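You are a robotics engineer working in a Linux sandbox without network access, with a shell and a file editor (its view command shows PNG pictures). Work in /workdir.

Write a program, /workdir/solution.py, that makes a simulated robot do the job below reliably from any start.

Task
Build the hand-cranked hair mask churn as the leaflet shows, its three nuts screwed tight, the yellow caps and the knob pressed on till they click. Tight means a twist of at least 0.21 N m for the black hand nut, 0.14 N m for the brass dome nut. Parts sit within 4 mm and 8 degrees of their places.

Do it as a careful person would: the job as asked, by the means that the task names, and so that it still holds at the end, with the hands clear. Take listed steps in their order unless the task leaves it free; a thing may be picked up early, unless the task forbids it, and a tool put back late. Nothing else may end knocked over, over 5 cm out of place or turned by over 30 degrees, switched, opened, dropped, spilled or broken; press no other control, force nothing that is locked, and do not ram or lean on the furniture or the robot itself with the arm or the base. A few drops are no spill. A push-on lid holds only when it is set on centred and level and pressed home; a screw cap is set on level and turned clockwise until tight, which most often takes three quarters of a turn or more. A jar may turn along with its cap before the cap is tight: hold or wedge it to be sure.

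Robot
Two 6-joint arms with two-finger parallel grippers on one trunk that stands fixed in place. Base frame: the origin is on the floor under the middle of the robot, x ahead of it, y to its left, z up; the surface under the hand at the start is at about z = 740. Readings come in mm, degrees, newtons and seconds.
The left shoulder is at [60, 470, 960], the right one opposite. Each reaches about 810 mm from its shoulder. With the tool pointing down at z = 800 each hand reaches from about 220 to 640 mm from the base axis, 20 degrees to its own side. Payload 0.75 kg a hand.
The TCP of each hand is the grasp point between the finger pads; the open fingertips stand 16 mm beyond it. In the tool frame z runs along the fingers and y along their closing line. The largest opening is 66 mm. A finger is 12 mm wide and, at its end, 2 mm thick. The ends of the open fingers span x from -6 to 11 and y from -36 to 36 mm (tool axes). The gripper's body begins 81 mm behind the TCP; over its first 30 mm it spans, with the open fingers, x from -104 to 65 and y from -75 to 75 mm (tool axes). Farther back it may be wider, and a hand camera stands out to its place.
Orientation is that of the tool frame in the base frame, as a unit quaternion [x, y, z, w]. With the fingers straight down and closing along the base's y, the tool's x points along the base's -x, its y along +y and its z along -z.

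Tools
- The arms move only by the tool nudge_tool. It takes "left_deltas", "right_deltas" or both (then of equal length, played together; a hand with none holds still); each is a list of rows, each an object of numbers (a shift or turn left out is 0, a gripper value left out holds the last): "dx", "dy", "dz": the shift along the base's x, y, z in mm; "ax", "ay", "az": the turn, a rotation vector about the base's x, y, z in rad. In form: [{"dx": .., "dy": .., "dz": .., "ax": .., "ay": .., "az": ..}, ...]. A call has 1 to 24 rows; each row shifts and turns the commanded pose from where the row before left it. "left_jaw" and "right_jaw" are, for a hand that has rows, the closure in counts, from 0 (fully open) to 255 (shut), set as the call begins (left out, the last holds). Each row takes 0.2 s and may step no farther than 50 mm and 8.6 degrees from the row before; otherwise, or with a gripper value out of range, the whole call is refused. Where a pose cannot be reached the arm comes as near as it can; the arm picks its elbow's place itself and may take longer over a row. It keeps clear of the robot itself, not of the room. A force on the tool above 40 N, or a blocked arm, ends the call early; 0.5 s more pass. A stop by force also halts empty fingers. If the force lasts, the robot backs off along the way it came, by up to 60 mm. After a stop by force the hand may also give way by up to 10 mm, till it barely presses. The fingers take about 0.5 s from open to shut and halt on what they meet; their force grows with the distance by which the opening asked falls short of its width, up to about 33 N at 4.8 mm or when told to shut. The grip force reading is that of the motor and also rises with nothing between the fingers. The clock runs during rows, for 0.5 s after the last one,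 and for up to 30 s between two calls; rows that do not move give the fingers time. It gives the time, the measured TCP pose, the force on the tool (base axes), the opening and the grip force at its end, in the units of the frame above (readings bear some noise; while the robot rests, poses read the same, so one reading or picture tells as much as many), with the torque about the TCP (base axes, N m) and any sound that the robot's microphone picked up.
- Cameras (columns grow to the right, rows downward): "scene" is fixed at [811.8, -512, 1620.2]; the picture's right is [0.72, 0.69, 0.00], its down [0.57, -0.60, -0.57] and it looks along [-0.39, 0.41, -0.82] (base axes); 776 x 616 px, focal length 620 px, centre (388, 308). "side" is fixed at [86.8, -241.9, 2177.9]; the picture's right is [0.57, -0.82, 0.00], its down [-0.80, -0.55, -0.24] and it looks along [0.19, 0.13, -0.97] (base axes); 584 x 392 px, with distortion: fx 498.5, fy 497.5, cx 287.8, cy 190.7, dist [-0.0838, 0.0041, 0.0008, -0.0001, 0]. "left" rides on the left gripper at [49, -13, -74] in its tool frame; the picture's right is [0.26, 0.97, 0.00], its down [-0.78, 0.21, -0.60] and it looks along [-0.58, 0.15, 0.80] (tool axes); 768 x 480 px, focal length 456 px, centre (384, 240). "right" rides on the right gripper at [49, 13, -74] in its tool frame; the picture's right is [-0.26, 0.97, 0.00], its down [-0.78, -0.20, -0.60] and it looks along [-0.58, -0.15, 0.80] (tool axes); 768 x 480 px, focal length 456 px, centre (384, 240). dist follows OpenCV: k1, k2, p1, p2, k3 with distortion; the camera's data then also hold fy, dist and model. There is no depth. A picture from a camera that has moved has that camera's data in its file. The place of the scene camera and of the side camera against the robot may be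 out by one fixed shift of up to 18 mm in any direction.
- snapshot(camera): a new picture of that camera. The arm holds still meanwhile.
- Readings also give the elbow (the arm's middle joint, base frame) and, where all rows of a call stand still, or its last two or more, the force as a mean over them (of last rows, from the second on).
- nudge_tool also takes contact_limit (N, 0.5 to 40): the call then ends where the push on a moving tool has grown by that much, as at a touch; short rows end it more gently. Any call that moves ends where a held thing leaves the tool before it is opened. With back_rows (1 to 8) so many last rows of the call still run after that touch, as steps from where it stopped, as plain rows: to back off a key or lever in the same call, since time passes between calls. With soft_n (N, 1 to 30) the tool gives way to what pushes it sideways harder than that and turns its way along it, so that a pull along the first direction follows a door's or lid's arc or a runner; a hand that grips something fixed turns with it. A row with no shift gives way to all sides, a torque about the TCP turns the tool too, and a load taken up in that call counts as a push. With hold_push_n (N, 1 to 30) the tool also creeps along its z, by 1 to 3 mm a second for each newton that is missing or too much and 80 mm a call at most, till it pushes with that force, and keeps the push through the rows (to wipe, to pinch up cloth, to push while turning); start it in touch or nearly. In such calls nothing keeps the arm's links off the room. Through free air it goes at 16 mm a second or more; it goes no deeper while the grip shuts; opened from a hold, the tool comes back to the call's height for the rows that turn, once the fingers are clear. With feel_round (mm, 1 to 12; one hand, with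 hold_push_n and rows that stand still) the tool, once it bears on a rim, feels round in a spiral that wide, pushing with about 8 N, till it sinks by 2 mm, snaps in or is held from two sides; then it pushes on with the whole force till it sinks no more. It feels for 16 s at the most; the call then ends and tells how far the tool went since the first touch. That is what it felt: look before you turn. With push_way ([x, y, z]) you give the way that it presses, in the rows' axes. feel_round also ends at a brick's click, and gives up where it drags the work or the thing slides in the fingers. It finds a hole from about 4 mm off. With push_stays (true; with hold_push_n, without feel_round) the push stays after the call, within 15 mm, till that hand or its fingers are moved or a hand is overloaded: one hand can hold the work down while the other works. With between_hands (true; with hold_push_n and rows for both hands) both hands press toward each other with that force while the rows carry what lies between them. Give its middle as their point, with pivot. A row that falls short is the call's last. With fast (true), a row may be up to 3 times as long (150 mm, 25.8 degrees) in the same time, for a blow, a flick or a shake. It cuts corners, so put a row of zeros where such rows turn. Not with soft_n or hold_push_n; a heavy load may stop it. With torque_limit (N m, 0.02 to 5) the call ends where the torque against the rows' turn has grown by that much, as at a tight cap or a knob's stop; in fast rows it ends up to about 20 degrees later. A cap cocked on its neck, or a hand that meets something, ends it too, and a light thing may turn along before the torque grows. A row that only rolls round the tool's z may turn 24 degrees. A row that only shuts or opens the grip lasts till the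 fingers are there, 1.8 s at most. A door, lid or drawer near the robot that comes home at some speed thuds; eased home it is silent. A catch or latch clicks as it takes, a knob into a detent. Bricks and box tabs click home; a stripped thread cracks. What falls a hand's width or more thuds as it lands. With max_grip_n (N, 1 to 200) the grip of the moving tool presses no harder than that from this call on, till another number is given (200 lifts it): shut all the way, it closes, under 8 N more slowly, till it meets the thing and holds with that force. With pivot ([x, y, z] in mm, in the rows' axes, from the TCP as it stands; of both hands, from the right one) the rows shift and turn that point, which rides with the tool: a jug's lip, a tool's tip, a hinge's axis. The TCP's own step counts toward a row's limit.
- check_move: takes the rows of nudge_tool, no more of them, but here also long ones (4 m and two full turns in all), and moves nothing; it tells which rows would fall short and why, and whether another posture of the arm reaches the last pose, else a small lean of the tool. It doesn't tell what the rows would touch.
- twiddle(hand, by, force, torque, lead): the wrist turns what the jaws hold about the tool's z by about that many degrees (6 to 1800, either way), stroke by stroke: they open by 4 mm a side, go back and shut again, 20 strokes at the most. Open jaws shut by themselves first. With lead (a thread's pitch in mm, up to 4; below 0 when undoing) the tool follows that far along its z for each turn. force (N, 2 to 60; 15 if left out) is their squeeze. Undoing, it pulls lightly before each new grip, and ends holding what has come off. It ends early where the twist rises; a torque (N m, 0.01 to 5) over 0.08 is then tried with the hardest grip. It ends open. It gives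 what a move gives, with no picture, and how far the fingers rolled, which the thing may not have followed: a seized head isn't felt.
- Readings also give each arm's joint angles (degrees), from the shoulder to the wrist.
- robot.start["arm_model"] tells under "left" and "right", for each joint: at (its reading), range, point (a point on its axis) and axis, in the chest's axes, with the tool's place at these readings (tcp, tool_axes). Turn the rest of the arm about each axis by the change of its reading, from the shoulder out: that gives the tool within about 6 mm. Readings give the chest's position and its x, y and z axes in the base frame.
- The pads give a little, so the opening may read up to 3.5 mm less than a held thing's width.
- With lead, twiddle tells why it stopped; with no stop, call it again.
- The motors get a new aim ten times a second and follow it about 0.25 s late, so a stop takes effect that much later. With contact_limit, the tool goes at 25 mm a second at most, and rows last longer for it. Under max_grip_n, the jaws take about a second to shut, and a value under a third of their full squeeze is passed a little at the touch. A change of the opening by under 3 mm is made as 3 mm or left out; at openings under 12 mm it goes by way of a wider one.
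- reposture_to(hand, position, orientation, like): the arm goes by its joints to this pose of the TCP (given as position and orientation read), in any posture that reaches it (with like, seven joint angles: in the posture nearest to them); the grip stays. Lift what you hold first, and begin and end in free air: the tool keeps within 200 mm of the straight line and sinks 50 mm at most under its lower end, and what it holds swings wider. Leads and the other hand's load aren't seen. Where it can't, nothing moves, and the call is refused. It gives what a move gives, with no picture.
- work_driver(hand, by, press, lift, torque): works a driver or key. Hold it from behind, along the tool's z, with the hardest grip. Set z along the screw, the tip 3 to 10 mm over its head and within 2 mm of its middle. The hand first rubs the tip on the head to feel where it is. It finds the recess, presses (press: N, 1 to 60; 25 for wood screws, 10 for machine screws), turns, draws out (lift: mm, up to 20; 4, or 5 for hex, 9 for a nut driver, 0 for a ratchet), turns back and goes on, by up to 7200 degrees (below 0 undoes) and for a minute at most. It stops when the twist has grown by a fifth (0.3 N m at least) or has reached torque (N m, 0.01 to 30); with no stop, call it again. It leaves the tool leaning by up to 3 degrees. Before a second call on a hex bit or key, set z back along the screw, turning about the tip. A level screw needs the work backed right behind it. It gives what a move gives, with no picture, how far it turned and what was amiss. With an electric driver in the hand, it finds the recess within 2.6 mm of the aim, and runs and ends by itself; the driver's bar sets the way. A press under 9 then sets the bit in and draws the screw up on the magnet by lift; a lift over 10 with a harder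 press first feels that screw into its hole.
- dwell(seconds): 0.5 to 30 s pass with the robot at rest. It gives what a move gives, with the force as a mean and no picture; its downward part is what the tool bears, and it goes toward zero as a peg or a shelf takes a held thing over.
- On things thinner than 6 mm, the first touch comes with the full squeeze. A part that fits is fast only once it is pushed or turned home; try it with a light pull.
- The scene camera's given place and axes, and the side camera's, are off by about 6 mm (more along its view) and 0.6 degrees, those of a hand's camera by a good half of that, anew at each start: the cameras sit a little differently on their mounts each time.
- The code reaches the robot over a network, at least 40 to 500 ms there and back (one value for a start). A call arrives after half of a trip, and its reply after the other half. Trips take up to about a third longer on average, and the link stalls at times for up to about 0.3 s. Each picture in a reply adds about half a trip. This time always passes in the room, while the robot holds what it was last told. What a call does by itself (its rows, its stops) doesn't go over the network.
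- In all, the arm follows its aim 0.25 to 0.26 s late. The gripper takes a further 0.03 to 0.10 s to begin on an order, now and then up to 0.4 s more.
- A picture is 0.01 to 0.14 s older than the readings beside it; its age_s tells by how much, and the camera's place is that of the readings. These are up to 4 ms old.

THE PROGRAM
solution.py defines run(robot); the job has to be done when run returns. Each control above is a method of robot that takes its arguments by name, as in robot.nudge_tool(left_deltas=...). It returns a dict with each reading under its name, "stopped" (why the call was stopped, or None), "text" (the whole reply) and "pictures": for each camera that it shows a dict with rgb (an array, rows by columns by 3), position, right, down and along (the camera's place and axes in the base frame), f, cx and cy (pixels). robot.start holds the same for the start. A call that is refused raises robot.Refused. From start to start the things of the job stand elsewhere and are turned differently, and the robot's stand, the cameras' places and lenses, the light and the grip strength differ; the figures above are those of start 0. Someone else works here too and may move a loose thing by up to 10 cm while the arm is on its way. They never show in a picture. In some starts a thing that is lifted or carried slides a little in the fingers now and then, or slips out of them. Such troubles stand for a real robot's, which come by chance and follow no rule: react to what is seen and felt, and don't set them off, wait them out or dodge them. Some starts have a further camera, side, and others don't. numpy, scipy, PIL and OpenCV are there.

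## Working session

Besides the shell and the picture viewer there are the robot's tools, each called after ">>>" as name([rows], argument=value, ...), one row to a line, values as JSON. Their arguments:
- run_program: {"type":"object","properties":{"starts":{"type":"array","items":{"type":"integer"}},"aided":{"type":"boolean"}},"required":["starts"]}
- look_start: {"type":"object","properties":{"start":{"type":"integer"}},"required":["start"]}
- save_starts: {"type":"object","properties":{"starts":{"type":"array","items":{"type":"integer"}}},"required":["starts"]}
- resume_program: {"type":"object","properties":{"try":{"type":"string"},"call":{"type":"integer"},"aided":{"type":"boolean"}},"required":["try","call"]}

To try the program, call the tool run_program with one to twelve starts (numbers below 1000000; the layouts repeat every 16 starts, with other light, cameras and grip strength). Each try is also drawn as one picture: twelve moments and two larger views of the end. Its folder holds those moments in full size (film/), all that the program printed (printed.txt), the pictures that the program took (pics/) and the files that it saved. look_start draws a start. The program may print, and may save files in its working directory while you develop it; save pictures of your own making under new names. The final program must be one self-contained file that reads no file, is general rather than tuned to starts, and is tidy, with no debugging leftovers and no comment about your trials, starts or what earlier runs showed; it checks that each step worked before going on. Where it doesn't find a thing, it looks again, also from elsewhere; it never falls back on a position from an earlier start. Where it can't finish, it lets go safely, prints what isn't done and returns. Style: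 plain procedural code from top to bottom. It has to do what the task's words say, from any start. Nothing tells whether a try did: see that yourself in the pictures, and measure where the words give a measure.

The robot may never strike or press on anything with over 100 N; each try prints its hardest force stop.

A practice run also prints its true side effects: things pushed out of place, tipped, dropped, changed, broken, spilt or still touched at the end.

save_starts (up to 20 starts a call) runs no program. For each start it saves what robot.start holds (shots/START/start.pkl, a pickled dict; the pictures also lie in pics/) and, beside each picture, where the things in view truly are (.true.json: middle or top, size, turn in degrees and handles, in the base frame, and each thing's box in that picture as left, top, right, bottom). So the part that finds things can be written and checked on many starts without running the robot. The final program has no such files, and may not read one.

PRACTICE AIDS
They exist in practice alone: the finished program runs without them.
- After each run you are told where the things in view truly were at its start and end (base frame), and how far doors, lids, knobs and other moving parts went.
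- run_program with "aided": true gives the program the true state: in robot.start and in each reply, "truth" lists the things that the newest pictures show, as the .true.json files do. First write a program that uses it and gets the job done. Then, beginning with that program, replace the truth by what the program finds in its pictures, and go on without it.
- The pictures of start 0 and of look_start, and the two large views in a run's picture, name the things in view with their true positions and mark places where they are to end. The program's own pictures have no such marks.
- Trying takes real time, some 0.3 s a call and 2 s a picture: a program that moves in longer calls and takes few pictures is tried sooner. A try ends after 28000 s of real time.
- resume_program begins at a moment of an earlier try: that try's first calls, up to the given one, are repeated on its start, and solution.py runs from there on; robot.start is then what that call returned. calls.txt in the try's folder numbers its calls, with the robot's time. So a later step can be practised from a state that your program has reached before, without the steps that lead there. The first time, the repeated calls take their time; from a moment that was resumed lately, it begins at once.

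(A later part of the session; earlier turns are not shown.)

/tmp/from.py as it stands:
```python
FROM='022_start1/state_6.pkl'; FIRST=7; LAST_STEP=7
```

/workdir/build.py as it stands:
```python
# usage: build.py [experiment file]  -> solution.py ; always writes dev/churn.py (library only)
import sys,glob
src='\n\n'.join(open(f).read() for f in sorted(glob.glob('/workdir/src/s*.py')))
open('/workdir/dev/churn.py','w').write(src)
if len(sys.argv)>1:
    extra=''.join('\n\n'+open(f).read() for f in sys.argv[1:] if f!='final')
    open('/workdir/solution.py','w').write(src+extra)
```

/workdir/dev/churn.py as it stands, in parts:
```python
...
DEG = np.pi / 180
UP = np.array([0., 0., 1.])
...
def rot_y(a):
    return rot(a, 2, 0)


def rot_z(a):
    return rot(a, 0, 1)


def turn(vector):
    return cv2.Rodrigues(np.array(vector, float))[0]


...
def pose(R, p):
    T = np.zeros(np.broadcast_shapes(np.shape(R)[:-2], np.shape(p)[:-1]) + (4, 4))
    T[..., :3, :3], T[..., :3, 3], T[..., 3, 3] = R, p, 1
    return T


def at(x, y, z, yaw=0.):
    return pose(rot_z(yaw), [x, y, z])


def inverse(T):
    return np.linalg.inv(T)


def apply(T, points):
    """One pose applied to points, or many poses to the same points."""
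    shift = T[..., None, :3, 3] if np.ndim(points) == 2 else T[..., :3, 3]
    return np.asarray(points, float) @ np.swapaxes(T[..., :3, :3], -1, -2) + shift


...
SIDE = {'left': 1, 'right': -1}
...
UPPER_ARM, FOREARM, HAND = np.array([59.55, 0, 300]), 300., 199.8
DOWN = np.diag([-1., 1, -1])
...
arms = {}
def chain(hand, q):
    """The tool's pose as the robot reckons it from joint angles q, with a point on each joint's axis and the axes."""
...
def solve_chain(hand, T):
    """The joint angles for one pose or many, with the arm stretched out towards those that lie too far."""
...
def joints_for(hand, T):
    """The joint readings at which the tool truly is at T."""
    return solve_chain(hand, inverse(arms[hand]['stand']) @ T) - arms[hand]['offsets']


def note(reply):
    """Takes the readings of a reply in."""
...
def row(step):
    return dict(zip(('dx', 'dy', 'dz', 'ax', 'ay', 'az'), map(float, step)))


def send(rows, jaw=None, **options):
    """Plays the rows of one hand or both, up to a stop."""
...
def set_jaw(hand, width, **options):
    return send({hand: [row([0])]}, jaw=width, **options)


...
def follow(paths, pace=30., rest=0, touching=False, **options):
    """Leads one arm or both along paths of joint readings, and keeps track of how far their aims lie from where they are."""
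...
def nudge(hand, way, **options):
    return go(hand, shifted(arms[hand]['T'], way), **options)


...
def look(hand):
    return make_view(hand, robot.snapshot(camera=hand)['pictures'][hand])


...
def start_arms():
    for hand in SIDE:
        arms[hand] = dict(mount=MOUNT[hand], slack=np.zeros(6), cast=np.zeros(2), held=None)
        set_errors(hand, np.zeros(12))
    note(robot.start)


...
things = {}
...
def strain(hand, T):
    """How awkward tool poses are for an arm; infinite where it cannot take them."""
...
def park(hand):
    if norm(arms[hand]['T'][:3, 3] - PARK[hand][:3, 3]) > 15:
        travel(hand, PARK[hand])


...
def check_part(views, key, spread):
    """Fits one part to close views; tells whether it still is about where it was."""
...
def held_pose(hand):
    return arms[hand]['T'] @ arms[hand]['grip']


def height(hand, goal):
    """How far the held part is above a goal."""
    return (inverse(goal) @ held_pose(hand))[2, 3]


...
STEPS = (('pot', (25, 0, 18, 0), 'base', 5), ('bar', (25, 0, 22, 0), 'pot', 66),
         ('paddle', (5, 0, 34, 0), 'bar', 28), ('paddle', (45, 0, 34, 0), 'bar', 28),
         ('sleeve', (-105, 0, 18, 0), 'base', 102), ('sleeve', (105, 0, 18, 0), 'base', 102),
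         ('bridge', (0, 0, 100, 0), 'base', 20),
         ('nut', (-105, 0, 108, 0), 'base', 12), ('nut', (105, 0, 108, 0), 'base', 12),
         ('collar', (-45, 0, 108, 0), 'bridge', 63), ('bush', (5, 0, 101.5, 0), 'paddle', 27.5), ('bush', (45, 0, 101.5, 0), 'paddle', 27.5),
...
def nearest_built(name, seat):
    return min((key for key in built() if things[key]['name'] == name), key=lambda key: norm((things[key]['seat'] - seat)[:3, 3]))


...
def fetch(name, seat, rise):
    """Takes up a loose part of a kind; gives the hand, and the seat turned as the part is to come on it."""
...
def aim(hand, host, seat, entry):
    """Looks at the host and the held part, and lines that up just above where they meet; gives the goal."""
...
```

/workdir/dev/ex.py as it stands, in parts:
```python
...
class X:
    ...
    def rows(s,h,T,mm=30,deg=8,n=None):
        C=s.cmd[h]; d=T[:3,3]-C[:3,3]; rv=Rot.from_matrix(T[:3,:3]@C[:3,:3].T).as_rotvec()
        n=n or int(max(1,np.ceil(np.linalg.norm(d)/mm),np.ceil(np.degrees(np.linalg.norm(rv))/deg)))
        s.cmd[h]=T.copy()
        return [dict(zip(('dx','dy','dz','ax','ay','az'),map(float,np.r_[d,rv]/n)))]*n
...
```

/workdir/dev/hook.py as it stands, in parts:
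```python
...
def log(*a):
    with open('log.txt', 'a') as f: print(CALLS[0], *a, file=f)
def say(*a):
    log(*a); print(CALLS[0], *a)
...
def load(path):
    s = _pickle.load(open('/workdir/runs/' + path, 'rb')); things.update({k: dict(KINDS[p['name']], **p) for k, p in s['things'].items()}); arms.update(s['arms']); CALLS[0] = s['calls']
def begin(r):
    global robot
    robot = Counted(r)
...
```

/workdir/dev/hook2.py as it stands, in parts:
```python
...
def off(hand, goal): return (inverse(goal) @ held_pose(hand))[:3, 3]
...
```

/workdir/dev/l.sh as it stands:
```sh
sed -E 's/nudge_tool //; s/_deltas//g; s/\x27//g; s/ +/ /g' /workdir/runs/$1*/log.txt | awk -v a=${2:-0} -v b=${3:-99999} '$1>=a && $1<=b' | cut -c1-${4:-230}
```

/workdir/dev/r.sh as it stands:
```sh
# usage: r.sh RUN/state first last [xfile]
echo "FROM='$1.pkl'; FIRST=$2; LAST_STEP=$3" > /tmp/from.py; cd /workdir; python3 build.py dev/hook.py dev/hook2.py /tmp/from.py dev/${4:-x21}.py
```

View /tmp/a.png

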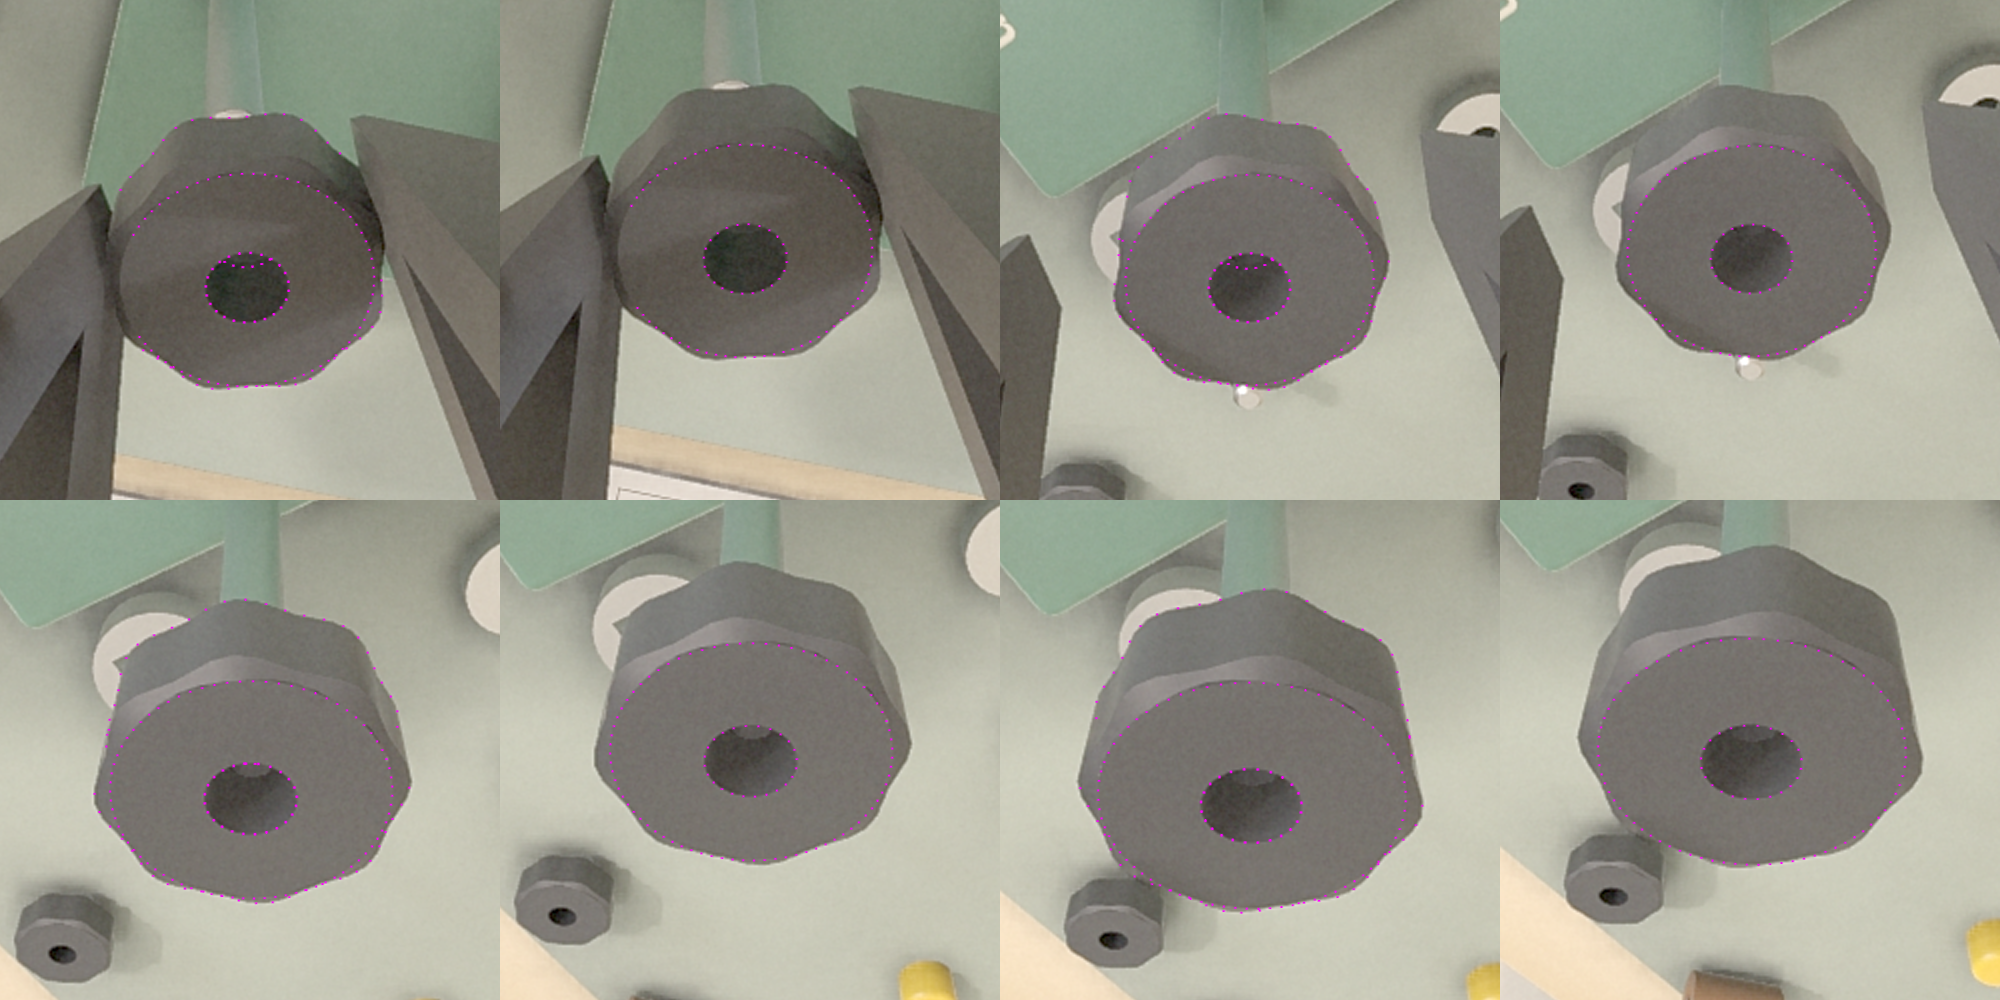

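```bash
cd /workdir; python3 - <<'EOF'
import pickle
s=pickle.load(open('/workdir/shots/0/start.pkl','rb'))
for h in ('left','right'):
    m=s['arm_model'][h]
    print({k:(v if k not in('joints',) else [(j['range']) for j in v]) for k,v in m.items()} if isinstance(m,dict) else m)
EOF
cat > dev/x22.py <<'EOF'
def roll(hand, to, **options):
    arm = arms[hand]
    axis = chain(hand, arm['q'] + arm['slack'])[0][:3, 2]
    angle = to - arm['q'][5]
    count = int(abs(angle) / (23 * DEG)) + 1
    return send({hand: [row([0, 0, 0, *axis * angle / count])] * count + [row([0])]}, **options)
def run(r):
    begin(r); load(FROM); note(r.start)
    name, place, host_name, entry = STEPS[FIRST]
    seat = at(*place[:3], place[3] * DEG)
    host = nearest_built(host_name, seat)
    hand, seat = fetch(name, seat, entry + 25)
    arm = arms[hand]; key = arm['held']
    goal = aim(hand, host, seat, entry)
    roll(hand, -150 * DEG); say('rolled', off(hand, goal), arm['q'] / DEG)
    nudge(hand, UP * (entry - 4.5 - height(hand, goal)), pace=4, touching=True); say('down', off(hand, goal), arm['force'])
    total = 0
    for i in range(13):
        q0 = arm['q'][5]
        rep = roll(hand, 150 * DEG, torque_limit=.3); total += arm['q'][5] - q0
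        say('stroke', i, round(total / DEG), off(hand, goal), arm['force'], rep[hand + '_moment'], rep['stopped'], f"t={rep['clock']:.0f}")
        set_jaw(hand, 38)
        if i == 0: things[key]['T'] = held_pose(hand)
        else: things[key]['T'] = things[key]['T'] @ at(0, 0, -1.25, q0 - arm['q'][5])
        held, arm['held'] = key, None
        check_part([look(hand)], key, [1.5, 1.5, 1.5, .01, .01, .2]); say('   nut', (inverse(goal) @ things[key]['T'])[:3, 3], round(things[key]['share'], 2), 'tool', (inverse(goal) @ arm['T'])[:3, 3])
        if rep['stopped']: break
        roll(hand, -150 * DEG)
        want = things[key]['T'][2, 3] + 5 + 15.5
        send({hand: [row([0, 0, np.clip(want - arm['T'][2, 3], -2, 2)])]})
        set_jaw(hand, 0)
EOF
sh dev/r.sh 022_start1/state_6 7 7 x22
```

```text
{'at': [53.13, 22.58, 0.0, 61.66, 0.11, 96.75, 52.89], 'range': [[-175.0, 175.0], [-104.0, 70.0], [0.0, 0.0], [2.0, 178.0], [-175.0, 175.0], [-105.0, 126.0], [-175.0, 175.0]], 'point': [[60.0, 470.0, -48.0], [60.0, 470.0, 0.0], [60.0, 470.0, 0.0], [162.1, 333.9, 254.1], [281.5, 174.7, 274.2], [341.2, 95.1, 284.3], [340.0, 96.4, 179.5]], 'axis': [[0.0, 0.0, -1.0], [0.7999, 0.6001, 0.0], [0.0, 0.0, 0.0], [0.7999, 0.6001, 0.0], [-0.597, 0.7959, -0.1004], [0.8001, 0.5999, -0.002], [0.0119, -0.0126, 0.9999]], 'slides': [False, False, False, False, False, False, False], 'tcp': [338.9, 97.6, 84.5], 'tool_axes': [[-0.9999, 0.0035, 0.0111], [0.0037, 0.9999, 0.0125], [-0.0111, 0.0126, -0.9999]]}
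{'at': [28.92, 5.75, 0.0, 90.0, -0.03, 85.03, 28.83], 'range': [[-175.0, 175.0], [-104.0, 70.0], [0.0, 0.0], [2.0, 178.0], [-175.0, 175.0], [-105.0, 126.0], [-175.0, 175.0]], 'point': [[60.0, -470.0, -48.1], [60.0, -470.0, 0.0], [60.0, -470.0, 0.0], [138.2, -426.8, 292.5], [312.4, -330.6, 272.5], [399.5, -282.5, 262.4], [398.2, -283.2, 157.7]], 'axis': [[0.0, 0.0, 1.0], [-0.4836, 0.8753, 0.0], [0.0, 0.0, 0.0], [-0.4836, 0.8753, 0.0], [0.8709, 0.4811, -0.1003], [-0.4836, 0.8753, -0.0005], [-0.0117, -0.0071, -0.9999]], 'slides': [False, False, False, False, False, False, False], 'tcp': [397.2, -283.9, 62.7], 'tool_axes': [[-0.9999, -0.0007, 0.0109], [-0.0008, 1.0, -0.0071], [-0.0109, -0.0071, -0.9999]]}
```

>>> resume_program(try="022_start1", call=261)

```text
start 1: the program ran to its end; ended at 586 s after 58 calls; force stops 0; side effects: none; picture: runs/024_start1/film.png
truly, at the start (base frame, mm): churn base middle [493.0, 10.0, 808.0], turned -90.0 degrees; enamel pot middle [550.0, 232.0, 783.0], turned -90.0 degrees; pivot bar middle [435.0, 402.0, 768.0], turned -178.0 degrees; wire paddle middle [447.0, 187.0, 800.0], turned -49.0 degrees; black sleeve middle [408.0, 360.0, 789.0], turned -90.0 degrees; brass bush middle [369.0, 225.0, 755.0], turned 34.0 degrees; small gear middle [587.0, -359.0, 754.0], turned 159.0 degrees; wire paddle middle [615.0, 427.0, 792.0], turned -40.0 degrees; black sleeve middle [343.0, 360.0, 789.0], turned -90.0 degrees; brass bush middle [417.0, 298.0, 755.0], turned 119.0 degrees; small gear middle [457.0, -399.0, 752.0], turned -47.0 degrees; green bridge middle [353.0, 10.0, 791.0], turned -90.0 degrees; steel collar middle [484.0, -195.0, 752.0], turned 77.0 degrees; big gear middle [583.0, -204.0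, 770.0], turned 151.0 degrees; crank arm middle [403.0, -195.0, 761.0], turned -90.0 degrees; yellow shaft cap middle [324.0, -403.0, 749.0], turned -4.0 degrees
truly, at the end (base frame, mm): churn base middle [453.0, -29.0, 808.0], turned -95.0 degrees; enamel pot middle [455.0, -4.0, 801.0], turned -117.0 degrees; pivot bar middle [457.0, -5.0, 790.0], turned -109.0 degrees; wire paddle middle [448.0, 189.0, 800.0], turned -49.0 degrees; black sleeve middle [409.0, 362.0, 789.0], turned -90.0 degrees; brass bush middle [370.0, 227.0, 755.0], turned 34.0 degrees; small gear middle [589.0, -357.0, 754.0], turned 159.0 degrees; wire paddle middle [615.0, 427.0, 792.0], turned -40.0 degrees; black sleeve middle [344.0, 362.0, 789.0], turned -90.0 degrees; brass bush middle [418.0, 300.0, 755.0], turned 119.0 degrees; small gear middle [459.0, -398.0, 752.0], turned -50.0 degrees; green bridge middle [355.0, 12.0, 791.0], turned -90.0 degrees; steel collar middle [486.0, -193.0, 752.0], turned 77.0 degrees; big gear middle [585.0, -202.0, 770.0], turned 151.0 degrees; crank arm middle [405.0, -193.0, 761.0], turned -90.0 degrees; yellow shaft cap middle [324.0, -403.0, 749.0], turned -4.0 degrees
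279 rolled [-0.6 -1.8 17.2] [  40.5   40.6   60.8    0.5   81.5 -150.3]
280 down [ 0.9 -0.2 14.3] [ 3.1  1.7 10.6]
281 stroke 0 299 [-0.8  0.1  7.4] [3.9 3.3 7.8] [-0.18, 0.14, 0.05] None t=536
283    nut [-1.1 -0.   9.7] 0.46 tool [ 0.4 -0.4 24. ]
287 stroke 1 595 [-4.2 -2.7 -6.1] [10.4  7.3 -3.3] [-0.02, 0.15, 0.04] None t=547
289    nut [-1.  -0.9  8.2] 0.44 tool [-1.4 -1.5 14.2]
293 stroke 2 892 [ -2.5 -10.3  -8.1] [12.2  7.2 -4.1] [0.03, 0.27, 0.03] None t=558
295    nut [-1.2 -0.9  7. ] 0.44 tool [-0.3 -2.9 15.9]
299 stroke 3 1015 [-11.3  -3.2   7.4] [-5.3 -3.5 -8.6] [0.32, 0.2, 0.02] None t=566
301    nut [-1.3 -0.9  5.7] 0.44 tool [-4.8 -1.2 18.5]
305 stroke 4 1057 [-12.   -7.7  14.5] [-0.2 -0.8  0.8] [0.25, 0.02, 0.08] None t=573
307    nut [-1.4 -1.   4.5] 0.44 tool [-6.4 -2.6 29.1]
311 stroke 5 1096 [-15.8 -14.4   8. ] [-3.7 -4.1 -1.6] [0.16, 0.23, 0.03] None t=578
313    nut [-1.5 -1.   3.2] 0.44 tool [-8.9 -7.7 19.6]
317 stroke 6 1144 [-11.6 -23.2  16. ] [-0.6 -1.6 -0.9] [0.11, -0.06, -0.03] stopped in row 3 (right hand): the held thing left the tool; the commanded pose is now the measured one t=585
319    nut [-1.6 -1.   2. ] 0.44 tool [ -4.8 -18.7  29.7]
```

```bash
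cd /workdir; cat runs/024*/printed.txt | cut -c1-250
```

```text
279 rolled [-0.6 -1.8 17.2] [  40.5   40.6   60.8    0.5   81.5 -150.3]
280 down [ 0.9 -0.2 14.3] [ 3.1  1.7 10.6]
281 stroke 0 299 [-0.8  0.1  7.4] [3.9 3.3 7.8] [-0.18, 0.14, 0.05] None t=536
283    nut [-1.1 -0.   9.7] 0.46 tool [ 0.4 -0.4 24. ]
287 stroke 1 595 [-4.2 -2.7 -6.1] [10.4  7.3 -3.3] [-0.02, 0.15, 0.04] None t=547
289    nut [-1.  -0.9  8.2] 0.44 tool [-1.4 -1.5 14.2]
293 stroke 2 892 [ -2.5 -10.3  -8.1] [12.2  7.2 -4.1] [0.03, 0.27, 0.03] None t=558
295    nut [-1.2 -0.9  7. ] 0.44 tool [-0.3 -2.9 15.9]
299 stroke 3 1015 [-11.3  -3.2   7.4] [-5.3 -3.5 -8.6] [0.32, 0.2, 0.02] None t=566
301    nut [-1.3 -0.9  5.7] 0.44 tool [-4.8 -1.2 18.5]
305 stroke 4 1057 [-12.   -7.7  14.5] [-0.2 -0.8  0.8] [0.25, 0.02, 0.08] None t=573
307    nut [-1.4 -1.   4.5] 0.44 tool [-6.4 -2.6 29.1]
311 stroke 5 1096 [-15.8 -14.4   8. ] [-3.7 -4.1 -1.6] [0.16, 0.23, 0.03] None t=578
313    nut [-1.5 -1.   3.2] 0.44 tool [-8.9 -7.7 19.6]
317 stroke 6 1144 [-11.6 -23.2  16. ] [-0.6 -1.6 -0.9] [0.11, -0.06, -0.03] stopped in row 3 (right hand): the held thing left the tool; the commanded pose is now the measured one t=585
319    nut [-1.6 -1.   2. ] 0.44 tool [ -4.8 -18.7  29.7]
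```

```bash
cd /workdir; cat dev/t_servo.py dev/ex.py; ls runs/00[3-9]*/ runs/01[0-1]*/ | head -70; sh dev/l.sh 024 276 300 200
```

```text
from lib import *
im=np.full((1200,1500,3),255,np.uint8); r_=0
for run in ('017_start1','017_start16'):
    D=pickle.load(open(f'/workdir/runs/{run}/servo.pkl','rb'))
    for h in SIDE:
        A=np.array([solve_chain(h,d[h]['aim']) for d in D])/DEG; Q=np.array([d[h]['q'] for d in D])/DEG; S=A-Q; dQ=np.diff(Q,axis=0); dA=np.diff(A,axis=0)
        S0=(np.percentile(S,95,0)+np.percentile(S,5,0))/2
        print(run,h,'half band',(np.percentile(S,95,0)-np.percentile(S,5,0))/2,'centre',S0)
        for j in range(6):
            x0,y0=j*250+125,r_*300+150; cv2.line(im,(x0-120,y0),(x0+120,y0),(200,200,200)); cv2.line(im,(x0,y0-140),(x0,y0+140),(200,200,200))
            for k in range(len(dQ)):
                x=np.sign(dQ[k,j])*np.sqrt(abs(dQ[k,j]))*55; y=(S[k+1,j]-S0[j])*200
                cv2.circle(im,(int(x0+np.clip(x,-120,120)),int(y0-y)),2,(255,0,0) if D[k+1][h]['rest'] else (0,0,255),-1)
        r_+=1
Image.fromarray(im).save('/tmp/a.png')
# experiment helper
import sys; sys.path.insert(0,'/workdir/dev')
from kin import *
import time
class X:
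    def __init__(s,robot):
        s.robot=robot; s.r=dict(robot.start); s.cmd={h:pose(s.r,h) for h in SH}; s.log=[]; s.shots=[]
    def rows(s,h,T,mm=30,deg=8,n=None):
        C=s.cmd[h]; d=T[:3,3]-C[:3,3]; rv=Rot.from_matrix(T[:3,:3]@C[:3,:3].T).as_rotvec()
        n=n or int(max(1,np.ceil(np.linalg.norm(d)/mm),np.ceil(np.degrees(np.linalg.norm(rv))/deg)))
        s.cmd[h]=T.copy()
        return [dict(zip(('dx','dy','dz','ax','ay','az'),map(float,np.r_[d,rv]/n)))]*n
    def call(s,h,rows,tag='',**kw):
        while len(rows)>24:
            s.robot.nudge_tool(**{h+'_deltas':rows[:24]}); rows=rows[24:]
        r=s.robot.nudge_tool(**{h+'_deltas':rows},**kw); s.r=r
        extra=[l for l in r['text'].split('\n') if not l.startswith(('left_','right_','clock','chest','left joints allow','right joints allow'))]
        if extra or r['stopped']: print(tag,r['stopped'],extra)
        s.log.append(dict(h=h,tag=tag,cmd=s.cmd[h].copy(),r={k:v for k,v in r.items() if k not in('pictures','text','truth')}))
        return r
    def go(s,h,T,tag='',hold=0,mm=30,**kw):
        return s.call(h,s.rows(h,T,mm)+[{'dx':0}]*hold,tag,**kw)
    def snap(s,cam,tag=''):
        r=s.robot.snapshot(camera=cam); p=r['pictures'][cam]
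        s.shots.append(dict(cam=cam,tag=tag,pic=p,r={k:v for k,v in s.r.items() if k not in('pictures','text','truth')},cmd={h:s.cmd[h].copy() for h in s.cmd},truth=r.get('truth')))
        return p
    def save(s):
        pickle.dump(s.log,open('log.pkl','wb')); pickle.dump(s.shots,open('shots.pkl','wb'))
runs/003_start0/:
calls.txt
film
film.png
pics
printed.txt
solution.py

runs/004_start0/:
calls.txt
film
film.png
log.pkl
pics
printed.txt
shots.pkl
solution.py

runs/005_start0/:
calls.txt
film
film.png
log.pkl
pics
printed.txt
shots.pkl
solution.py

runs/006_start0/:
calls.txt
film
film.png
log.pkl
pics
printed.txt
shots.pkl
solution.py

runs/006_start16/:
calls.txt
film
film.png
log.pkl
pics
printed.txt
shots.pkl
solution.py

runs/007_start16/:
calls.txt
film
film.png
log.pkl
pics
printed.txt
shots.pkl
solution.py

runs/008_start1/:
calls.txt
film
film.png
looks.pkl
meas.pkl
pics
printed.txt
solution.py

runs/008_start3/:
calls.txt
276 {right: 4} t=527 r p=[ 457.4 -126.1 896.1] F=[1.1 0.7 2.4] w=27.5 g=32.6 
277 {right: 4} t=529 r p=[ 459.1 -127. 894.9] F=[-0.3 -0.2 1.6] w=27.5 g=33.1 
277 hover 22 [-0. -0.7 21.1]
278 grip 0.69 [ 0.2 0. -0.3] [0. 0.1 1.3]
278 churn 0.2 [0. 0. 0.] [0. 0. 0.] z -0.0
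278 aimed nut 2 [-0.3 -0.7 21.4] mine [-105.7 0.3 136.9] yaw -91.1 tilt 0.2 | host 
279 {right: 8} t=532 r p=[ 457.2 -127.7 890.3] F=[-4.2 -3.7 0.3] w=27.5 g=32.2 
279 rolled [-0.6 -1.8 17.2] [ 40.5 40.6 60.8 0.5 81.5 -150.3]
280 {right: 3} t=533 r p=[ 458.8 -126.2 887.7] F=[ 3.1 1.7 10.6] w=27.5 g=32.9 
280 down [ 0.9 -0.2 14.3] [ 3.1 1.7 10.6]
281 {right: 15, torque_limit: 0.3} t=536 r p=[ 458.4 -127.4 880.3] F=[3.9 3.3 7.8] w=28.2 g=33.2 
281 stroke 0 299 [-0.8 0.1 7.4] [3.9 3.3 7.8] [-0.18, 0.14, 0.05] None t=536
282 {right: 1, right_jaw: 108} t=537 r p=[ 458.4 -127.3 880.2] F=[0.7 0.5 0.9] w=38.1 g=0.1 
283 part nut 2 True 0.46 [-0.4 -0.2 2.4] [ 0. -0.2 -1.7]
283 nut [-1.1 -0. 9.7] 0.46 tool [ 0.4 -0.4 24. ]
284 {right: 14} t=541 r p=[ 456.4 -127.2 868.8] F=[ 8.2 6.4 -0.7] w=38.1 g=0.0 
285 {right: 1} t=542 r p=[ 456.4 -127.2 869.3] F=[ 6.4 5.2 -3. ] w=38.1 g=0.2 
286 {right: 1, right_jaw: 255} t=543 r p=[ 456.3 -127.9 869.6] F=[ 6. 5. -0.4] w=26.9 g=33.2 
287 {right: 14, torque_limit: 0.3} t=547 r p=[ 456.5 -129.1 866.7] F=[10.4 7.3 -3.3] w=25.6 g=32.8 
287 stroke 1 595 [-4.2 -2.7 -6.1] [10.4 7.3 -3.3] [-0.02, 0.15, 0.04] None t=547
288 {right: 1, right_jaw: 108} t=548 r p=[ 456.7 -128.2 870.5] F=[ 9.3 7.2 -1.7] w=38.4 g=0.1 
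289 part nut 2 True 0.44 [ 0.1 -0.8 -0.3] [ 0.1 -0.2 1.6]
289 nut [-1. -0.9 8.2] 0.44 tool [-1.4 -1.5 14.2]
290 {right: 14} t=552 r p=[ 457. -127.5 870.1] F=[ 7.1 6.5 -1.6] w=38.4 g=0.0 
291 {right: 1} t=553 r p=[ 457. -127.5 870.4] F=[ 7.9 6.5 -0.7] w=38.4 g=0.1 
292 {right: 1, right_jaw: 255} t=554 r p=[ 457.2 -128.4 871.3] F=[10.7 8.9 0.2] w=28.2 g=33.3 
293 {right: 14, torque_limit: 0.3} t=558 r p=[ 459.4 -135.8 863.8] F=[12.2 7.2 -4.1] w=25.0 g=33.1 
293 stroke 2 892 [ -2.5 -10.3 -8.1] [12.2 7.2 -4.1] [0.03, 0.27, 0.03] None t=558
294 {right: 1, right_jaw: 108} t=559 r p=[ 457.7 -129.7 871.5] F=[ 9.6 6.7 -0.7] w=38.1 g=0.5 
295 part nut 2 False 0.44 [0. 0. 0.] [0. 0. 0.]
295 nut [-1.2 -0.9 7. ] 0.44 tool [-0.3 -2.9 15.9]
296 {right: 14} t=562 r p=[ 456.3 -127.1 872.2] F=[11.5 11.1 -0.4] w=37.8 g=0.0 
297 {right: 1} t=563 r p=[ 456.3 -127.1 872.5] F=[ 4.6 3.9 -2.5] w=37.8 g=0.0 
298 {right: 1, right_jaw: 255} t=564 r p=[ 457.4 -128.6 872.5] F=[12.5 9.7 0.3] w=27.8 g=33.3 
299 {right: 15, torque_limit: 0.3} t=566 r p=[ 451.6 -123.7 877.7] F=[-5.3 -3.5 -8.6] w=27.2 g=33.0 right hand out of reach, approached as far as the arm can: row 6 (row 6: the arm is stretched; short
299 stroke 3 1015 [-11.3 -3.2 7.4] [-5.3 -3.5 -8.6] [0.32, 0.2, 0.02] None t=566
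300 {right: 1, right_jaw: 108} t=568 r p=[ 453.3 -127.7 873.8] F=[-0.5 1.2 -1.8] w=38.4 g=0.0 
```

```bash
cd /workdir; cat dev/x17.py | head -20; python3 - <<'EOF'
import sys; sys.path.insert(0,'/workdir/dev')
from lib import *
import kin
for run in ('004_start0','005_start0','006_start16','007_start16'):
    L=pickle.load(open(f'/workdir/runs/{run}/log.pkl','rb')); print(run,len(L))
    for l in L[::max(1,len(L)//14)]:
        h=l['h']; r=l['r']; side=SIDE[h]
        q=np.delete(r[h+'_joint angles'],2)*DEG*[-side,1,1,-side,1,-side]; a=solve_chain(h,l['cmd'])
        print('  ',h[0],(q/DEG).round(0),((q-a)/DEG).round(2),(chain(h,q)[0]-l['cmd'])[:3,3].round(1))
EOF
```

```text
def run(r):
    begin(r); start_arms(); data=[]
    for h in SIDE: park(h)
    for x,y,z,yaw,tilt in ((450,330,900,20,10),(450,110,920,45,30)):
        P={h:pose(rot_z(-s*yaw*DEG)@rot_y(-tilt*DEG)@DOWN,[x,y*s,z]) for h,s in SIDE.items()}
        follow({h:[joints_for(h,P[h])] for h in SIDE},rest=1)
        aim={h:chain(h,arms[h]['q'])[0] for h in SIDE}; Q={h:arms[h]['q'] for h in SIDE}
        for k in range(16):
            rows={}
            for h in SIDE:
                q=Q[h]+np.array([1,1,-1,1,1,1])*[-1.2,-1.7,1.2,1.7][k%4]*DEG
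                T=chain(h,q)[0]; d=np.r_[T[:3,3]-aim[h][:3,3],turn_vector(T[:3,:3]@aim[h][:3,:3].T)]; aim[h]=T; n=4 if k%2==0 else 1; rows[h]=[row(d/n)]*n+[row([0])]*(k//8)
            rep=send(rows)
            data.append({h:dict(aim=aim[h],q=arms[h]['q'],J=rep[h+'_joint angles'],E=rep[h+'_elbow'],o=rep[h+'_orientation']) for h in SIDE})
            if k%2: look('right'); data[-1]['cam']=arms['right']['q']
    _pickle.dump(data,open('servo.pkl','wb'))
004_start0 95
   r [29. 20. 87.  0. 73.  6.] [-0.13 -0.46  0.62  0.3   0.34 -0.01] [-3.6 -2.   0.5]
   r [30. 20. 88.  1. 73.  7.] [-0.33  0.54  0.02  0.2  -0.16 -0.41] [ 1.1 -1.5 -4.3]
   r [31. 19. 89.  2. 74.  8.] [-0.23  0.54  0.52  0.5  -0.26 -0.51] [-1.7 -1.1 -6.6]
   r [30. 19. 88.  1. 73.  7.] [ 0.07 -0.66  0.72  0.5   0.24 -0.21] [-4.7 -0.1  1.5]
   r [29. 21. 87.  0. 72.  6.] [-0.03 -0.36  0.62  0.6   0.14 -0.21] [-3.9 -0.1 -0.3]
   r [28. 22. 85. -1. 71.  4.] [ 0.07 -0.26  0.42  0.5   0.34 -0.31] [-3.8  0.5 -0.1]
   r [28. 22. 86. -1. 71.  5.] [-0.33  0.64  0.12  0.2  -0.46 -0.71] [ 1.4 -1.4 -5.7]
   r [29. 22. 87.  0. 72.  6.] [-0.43  0.94  0.02  0.3  -0.36 -0.51] [ 1.7 -1.8 -7.5]
   r [ 15.  -6. 129.   1.  58.  -9.] [-0.43  0.03 -0.34  0.6   0.51 -1.02] [ 0.5 -0.2  1.4]
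   r [ 16.  -8. 131.   2.  59.  -7.] [-0.53 -0.17 -0.04  0.5   0.31 -0.72] [-0.3 -1.1  1. ]
   r [ 16.  -8. 131.   2.  59.  -8.] [-0.23 -0.77  0.36  1.    0.91 -0.62] [-4.9  0.6  2.2]
   r [ 15.  -6. 130.   1.  57.  -9.] [-0.03 -0.57  0.36  0.7   0.71 -0.62] [-4.5  0.8  1.2]
   r [ 13.  -5. 128.  -0.  56. -10.] [-0.13 -0.67  0.36  1.    1.01 -0.92] [-5.5  1.   1.7]
   r [ 12.  -5. 128.  -1.  56. -11.] [-0.43 -0.27 -0.14  0.9   0.41 -1.02] [-0.4  0.3  1.9]
   r [ 14.  -5. 129.   0.  57. -10.] [-0.63  0.13 -0.24  0.7   0.31 -1.32] [ 0.6 -1.   0.4]
   r [26.  5. 96.  0. 79. 26.] [-0.17 -0.11  0.15  0.2  -0.23 -0.47] [ 0.3 -0.3  0. ]
005_start0 62
   l [-26.  -6. 104.  -0.  83. -26.] [ 0.27  0.46 -1.19 -0.4   1.43  0.07] [ 0.6 -0.1  3.6]
   r [ 52.   8. 105.   0.  67.  51.] [-0.3  -0.34  0.45  0.   -0.11 -0.47] [ 0.4 -2.7  0.1]
   r [ 40.  15. 132.  -0.  33.  52.] [-0.02 -1.31  0.63 -0.2  -0.12  0.13] [-0.  -0.7  5.1]
   r [ 22.   6. 142.   2.  31. -54.] [-0.84 -1.13 -0.18  1.6   1.3  -1.93] [ 0.5 -0.6  5.4]
   r [ -6.  10. 103.  -0.  67.  52.] [ 0.2  -0.74  0.73 -0.4  -0.39  0.53] [-2.2  0.3  1.5]
   r [  2.  19. 120.  -1.  41.  53.] [ 0.44 -1.29  0.7  -0.6  -0.01  1.13] [-1.5  1.3  5.5]
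   r [  9.  30. 100.   1.  50. -52.] [-0.33 -0.45 -0.27  1.3   1.21 -0.83] [-1.2  0.8  4.5]
   r [23. 16. 95.  0. 70. 52.] [ 0.08  0.76  0.2   0.   -0.16  0.53] [-1.1  0.2 -6.6]
   r [32. 34. 70. -0. 75. 52.] [ 0.15 -0.68  0.35 -0.2  -0.08  0.53] [-1.   0.2  4.2]
   r [ 49.  27.  92.   1.  62. -52.] [-0.25  0.26 -0.4   1.1   1.14 -0.23] [-2.4 -0.6 -0.2]
   l [-57.  33.  95.  -1.  53.  52.] [ 0.48 -0.23 -0.6  -1.    1.84  0.93] [-0.1  1.9  4.3]
   l [-51.  20. 117.  -0.  41. -51.] [ 0.44 -1.52  0.64 -0.4   0.18  0.67] [0.9 1.9 7.4]
   l [-44.  34.  64.  -1.  83.  52.] [ 0.77  0.03 -0.18 -1.1   1.45  0.63] [-0.9  5.2  0.7]
   l [-12.  21. 116.  -1.  44.  54.] [ 0.64 -0.76 -0.74 -1.4   2.4   2.03] [-0.6  0.8  7.6]
   l [-10.  43.  72.  -0.  65. -51.] [ 0.2  -0.87  0.33 -0.3  -0.05  0.57] [0.7 0.7 6.4]
   l [-34.  60.  13.  -0. 108. -51.] [ 0.19  3.3   1.57 -0.1  -4.77  0.37] [ -1.4   2.8 -47.6]
006_start16 87
   l [-18. -13. 111.  -1.  82. -18.] [ 0.03  0.25 -1.44 -0.7   1.19  0.03] [ 1.4 -2.8  6.2]
   r [ 68.  30.  64. -15.  83.  66.] [ 0.03 -0.71  1.64 -0.04 -0.7  -0.06] [-1.6 -3.5 -2.3]
   r [ 35.   7. 114.  12.  58.  -0.] [-0.09  0.58  0.13  0.35  0.49 -0.47] [-2.7 -1.2 -4.1]
   r [ 40.  28.  70.  -4. 108.  12.] [-0.36 -0.16  0.43  0.42 -0.06 -0.34] [-0.5 -1.9 -0.6]
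   r [ 34.  43.  46.  13. 120. -21.] [-0.11  0.1   0.34  0.5   0.16  0.41] [-1.5 -0.3 -1.5]
   r [45. 39. 52. -4. 85. 79.] [ 0.27 -0.31  1.1  -0.42 -0.35 -0.12] [-2.6 -1.  -2.9]
   r [45. 26. 78. -5. 75.  1.] [-0.23  1.03  0.23  0.8   0.1  -0.21] [ -2.   -0.9 -10. ]
   r [ 15.   0. 102.   0.  79.  14.] [-0.23  0.62 -0.36  0.3   0.44 -0.53] [ 0.6 -0.2 -2. ]
   l [-46.  32.  67.  -1.  84.  44.] [ 0.26  2.12 -2.29 -1.1   2.67  0.63] [-1.2 -1.  -6.4]
   l [-55.  26.  73.  -1.  81.  -1.] [ 0.47 -0.25 -0.13 -1.2   1.08  0.8 ] [-1.9  2.5  2.9]
   l [-47.  10. 101.  -2.  70.  27.] [ 0.77  0.91 -1.15 -1.5   1.43  0.95] [ 0.8 -0.4 -0.5]
   l [-63.  30.  65.  -1.  86.  -3.] [ 0.16  1.28 -0.25 -0.8   0.77  0.53] [-2.   0.8 -9.7]
   l [-36.  27.  73.  -2.  82.  26.] [ 0.55  1.75 -1.54 -1.5   2.2   1.02] [-1.3  0.2 -6.5]
   l [-33.  26.  70.  -1.  87.  68.] [-0.05  2.41 -2.82 -0.9   3.31  0.06] [-1.5 -3.3 -5.1]
   l [-15.  -0. 101.  -1.  79. -14.] [ 0.13  0.22 -0.66 -1.    0.84  0.63] [-0.5 -2.6  2.1]
007_start16 54
   l [-26.  -6. 104.  -1.  82. -25.] [ 0.17  0.46 -1.49 -0.6   1.13  0.37] [ 2.1 -2.2  5.1]
   r [  16.   32.  111.   75.   35. -118.] [-0.19 -0.36 -0.03 -1.03  1.28  0.94] [-2.6  0.9  3.3]
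   r [  23.   23.  131.   85.   37. -138.] [-0.54 -0.38 -0.14 -1.63  1.25  1.24] [-1.  -0.7  3.6]
   r [   2.   27.  122.   71.   44. -132.] [-0.33 -0.44 -0.05 -0.83  1.45  0.56] [-2.1  0.6  4.5]
   r [   2.   37.  100.   68.   36. -108.] [-0.25  0.07 -0.15 -0.33  1.42  0.35] [-2.3  1.2  0.8]
   r [   2.   19.  140.   79.   43. -149.] [-0.65 -0.7  -0.11 -1.81  1.24  1.31] [-1.1 -0.9  4.8]
   r [ -27.   24.  130.   65.   48. -142.] [-0.27 -0.46 -0.51 -1.83  1.69  1.68] [-1.2  1.   5.1]
   r [ -26.   24.  135.   97.   35. -147.] [-0.69 -0.51 -0.   -2.45  0.64  2.16] [-2.3 -0.8  2.7]
   r [ -17.   16.  149.   67.   47. -159.] [-0.62 -0.91 -0.19 -2.06  1.41  1.77] [-1.4 -0.5  5.3]
   r [  -7.   24.  131.   99.   30. -140.] [-0.53 -0.33  0.02 -1.95  0.69  1.24] [-1.6 -0.8  2. ]
   l [-26.  -3. 116.  -1.  66. -25.] [ 0.27 -1.24 -0.97 -0.8   1.7   0.87] [-0.4 -1.  11.6]
   l [-61.  -0. 128.  28.  14. -36.] [ 0.89 -0.09  0.3  -7.23 -0.19  8.17] [-0.6  3.7 -3.5]
   l [-30.  -9. 134. -58.  43. 101.] [ 0.18 -1.1  -2.85  0.38  3.3   3.71] [ 3.6 -8.8 22.5]
   l [-53.   7. 115.  45.  23. -52.] [-0.65 -0.22 -2.5   0.36  2.1   7.66] [ 5.6 -7.8 16. ]
   l [-52.   9. 112.  43.  23. -49.] [-0.87 -0.23 -2.31  0.61  1.97  7.34] [ 3.6 -8.6 15.1]
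   l [ -2.  10. 112. -48.  27.  72.] [-1.1  -1.04 -1.11  0.28  0.88  4.57] [  2.6 -11.1  14.9]
   l [ 12. -11. 121. -48.  65.  98.] [-1.04 -0.48 -2.84 -1.74  2.62  3.8 ] [  5.4 -11.6  22.6]
   r [52. 16. 87.  0. 78. 51.] [ 0.05 -0.34  1.05  0.1   0.09 -0.35] [-3.8 -3.6 -2.8]
```

```bash
cd /workdir; cat > dev/x23.py <<'EOF'
CMD = {}; DATA = []
_send = send
def send(rows, jaw=None, **o):
    for h, rs in rows.items():
        for w in rs:
            d = np.array([w.get(k, 0) for k in ('dx', 'dy', 'dz', 'ax', 'ay', 'az')]); CMD[h] = pose(turn(d[3:]) @ CMD[h][:3, :3], CMD[h][:3, 3] + d[:3])
    rep = _send(rows, jaw, **o)
    DATA.append({h: dict(cmd=CMD[h].copy(), q=arms[h]['q'].copy(), lead=arms[h]['slack'].copy(), bad='reach' in rep['text'] or bool(rep['stopped'])) for h in SIDE})
    return rep
def run(r):
    begin(r); start_arms(); rng = np.random.default_rng(int(r.start['left_position'][0] * 10))
    for h in SIDE: CMD[h] = chain(h, arms[h]['q'])[0]
    DATA.append({h: dict(cmd=CMD[h].copy(), q=arms[h]['q'].copy(), lead=np.zeros(6), bad=False) for h in SIDE})
    for h in SIDE: park(h)
    for k in range(24):
        P = {}
        for h, s in SIDE.items():
            while True:
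                T = pose(rot_z(rng.uniform(-3, 3)) @ rot_y(-rng.choice([0, 0, 20, 35]) * DEG) @ DOWN, [rng.uniform(250, 520), s * rng.uniform(190, 480), rng.uniform(905, 960)])
                if strain(h, T) < 3.5 and apply(T, [0, 0, -HAND])[1] * s > 170: break
            P[h] = joints_for(h, T)
        follow({h: [P[h]] for h in SIDE}, pace=45, rest=1)
        follow({h: [P[h] + rng.choice([-1, 1], 6) * 1.5 * DEG] for h in SIDE}, rest=1)
    _pickle.dump(DATA, open('sag.pkl', 'wb'))
EOF
python3 build.py dev/hook.py dev/x23.py
```

```text
(no output)
```

>>> run_program(starts=[1,2])

```text
start 1: the program ran to its end; ended at 198 s after 64 calls; force stops 0; side effects: none; picture: runs/025_start1/film.png
truly, at the start (base frame, mm): churn base middle [493.0, 10.0, 808.0], turned -90.0 degrees; enamel pot middle [550.0, 232.0, 783.0], turned -90.0 degrees; pivot bar middle [435.0, 402.0, 768.0], turned -178.0 degrees; wire paddle middle [447.0, 187.0, 800.0], turned -49.0 degrees; black sleeve middle [408.0, 360.0, 789.0], turned -90.0 degrees; brass bush middle [369.0, 225.0, 755.0], turned 34.0 degrees; small gear middle [587.0, -359.0, 754.0], turned 159.0 degrees; wire paddle middle [615.0, 427.0, 792.0], turned -40.0 degrees; black sleeve middle [343.0, 360.0, 789.0], turned -90.0 degrees; brass bush middle [417.0, 298.0, 755.0], turned 119.0 degrees; small gear middle [457.0, -399.0, 752.0], turned -47.0 degrees; green bridge middle [353.0, 10.0, 791.0], turned -90.0 degrees; steel collar middle [484.0, -195.0, 752.0], turned 77.0 degrees; big gear middle [583.0, -204.0, 770.0], turned 151.0 degrees; crank arm middle [403.0, -195.0, 761.0], turned -90.0 degrees; yellow shaft cap middle [324.0, -403.0, 749.0], turned -4.0 degrees
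truly, at the end (base frame, mm): churn base middle [493.0, 10.0, 808.0], turned -90.0 degrees; enamel pot middle [550.0, 232.0, 783.0], turned -90.0 degrees; pivot bar middle [435.0, 402.0, 768.0], turned -178.0 degrees; wire paddle middle [447.0, 187.0, 800.0], turned -49.0 degrees; black sleeve middle [408.0, 360.0, 789.0], turned -90.0 degrees; brass bush middle [369.0, 225.0, 755.0], turned 34.0 degrees; small gear middle [587.0, -359.0, 754.0], turned 159.0 degrees; wire paddle middle [615.0, 427.0, 792.0], turned -40.0 degrees; black sleeve middle [343.0, 360.0, 789.0], turned -90.0 degrees; brass bush middle [417.0, 298.0, 755.0], turned 119.0 degrees; small gear middle [457.0, -399.0, 752.0], turned -47.0 degrees; green bridge middle [353.0, 10.0, 791.0], turned -90.0 degrees; steel collar middle [484.0, -195.0, 752.0], turned 77.0 degrees; big gear middle [583.0, -204.0, 770.0], turned 151.0 degrees; crank arm middle [403.0, -195.0, 761.0], turned -90.0 degrees; yellow shaft cap middle [324.0, -403.0, 749.0], turned -4.0 degrees

start 2: the program ran to its end; ended at 230 s after 69 calls; force stops 0; side effects: none; picture: runs/025_start2/film.png
truly, at the start (base frame, mm): churn base middle [493.0, 10.0, 808.0], turned -90.0 degrees; enamel pot middle [564.0, 219.0, 783.0], turned -155.0 degrees; pivot bar middle [603.0, 408.0, 768.0], turned 16.0 degrees; wire paddle middle [341.0, 165.0, 800.0], turned -2.0 degrees; black sleeve middle [408.0, 360.0, 789.0], turned -90.0 degrees; brass bush middle [325.0, 224.0, 755.0], turned -72.0 degrees; small gear middle [483.0, -288.0, 754.0], turned -128.0 degrees; wire paddle middle [341.0, 441.0, 792.0], turned -174.0 degrees; black sleeve middle [343.0, 360.0, 789.0], turned -90.0 degrees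; brass bush middle [551.0, 354.0, 755.0], turned 180.0 degrees; small gear middle [624.0, -389.0, 752.0], turned -6.0 degrees; green bridge middle [353.0, 10.0, 791.0], turned -90.0 degrees; steel collar middle [295.0, -35.0, 751.0], turned -144.0 degrees; big gear middle [522.0, -204.0, 770.0], turned -94.0 degrees; crank arm middle [403.0, -195.0, 761.0], turned -90.0 degrees; yellow shaft cap middle [534.0, -417.0, 747.0], turned -21.0 degrees
truly, at the end (base frame, mm): churn base middle [493.0, 10.0, 808.0], turned -90.0 degrees; enamel pot middle [564.0, 219.0, 783.0], turned -155.0 degrees; pivot bar middle [603.0, 408.0, 768.0], turned 16.0 degrees; wire paddle middle [341.0, 165.0, 800.0], turned -2.0 degrees; black sleeve middle [408.0, 360.0, 789.0], turned -90.0 degrees; brass bush middle [325.0, 224.0, 755.0], turned -72.0 degrees; small gear middle [483.0, -288.0, 754.0], turned -128.0 degrees; wire paddle middle [341.0, 441.0, 792.0], turned -174.0 degrees; black sleeve middle [343.0, 360.0, 789.0], turned -90.0 degrees; brass bush middle [551.0, 354.0, 755.0], turned 180.0 degrees; small gear middle [624.0, -389.0, 752.0], turned -6.0 degrees; green bridge middle [353.0, 10.0, 791.0], turned -90.0 degrees; steel collar middle [295.0, -35.0, 751.0], turned -144.0 degrees; big gear middle [522.0, -204.0, 770.0], turned -94.0 degrees; crank arm middle [403.0, -195.0, 761.0], turned -90.0 degrees; yellow shaft cap middle [534.0, -417.0, 747.0], turned -21.0 degrees
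```

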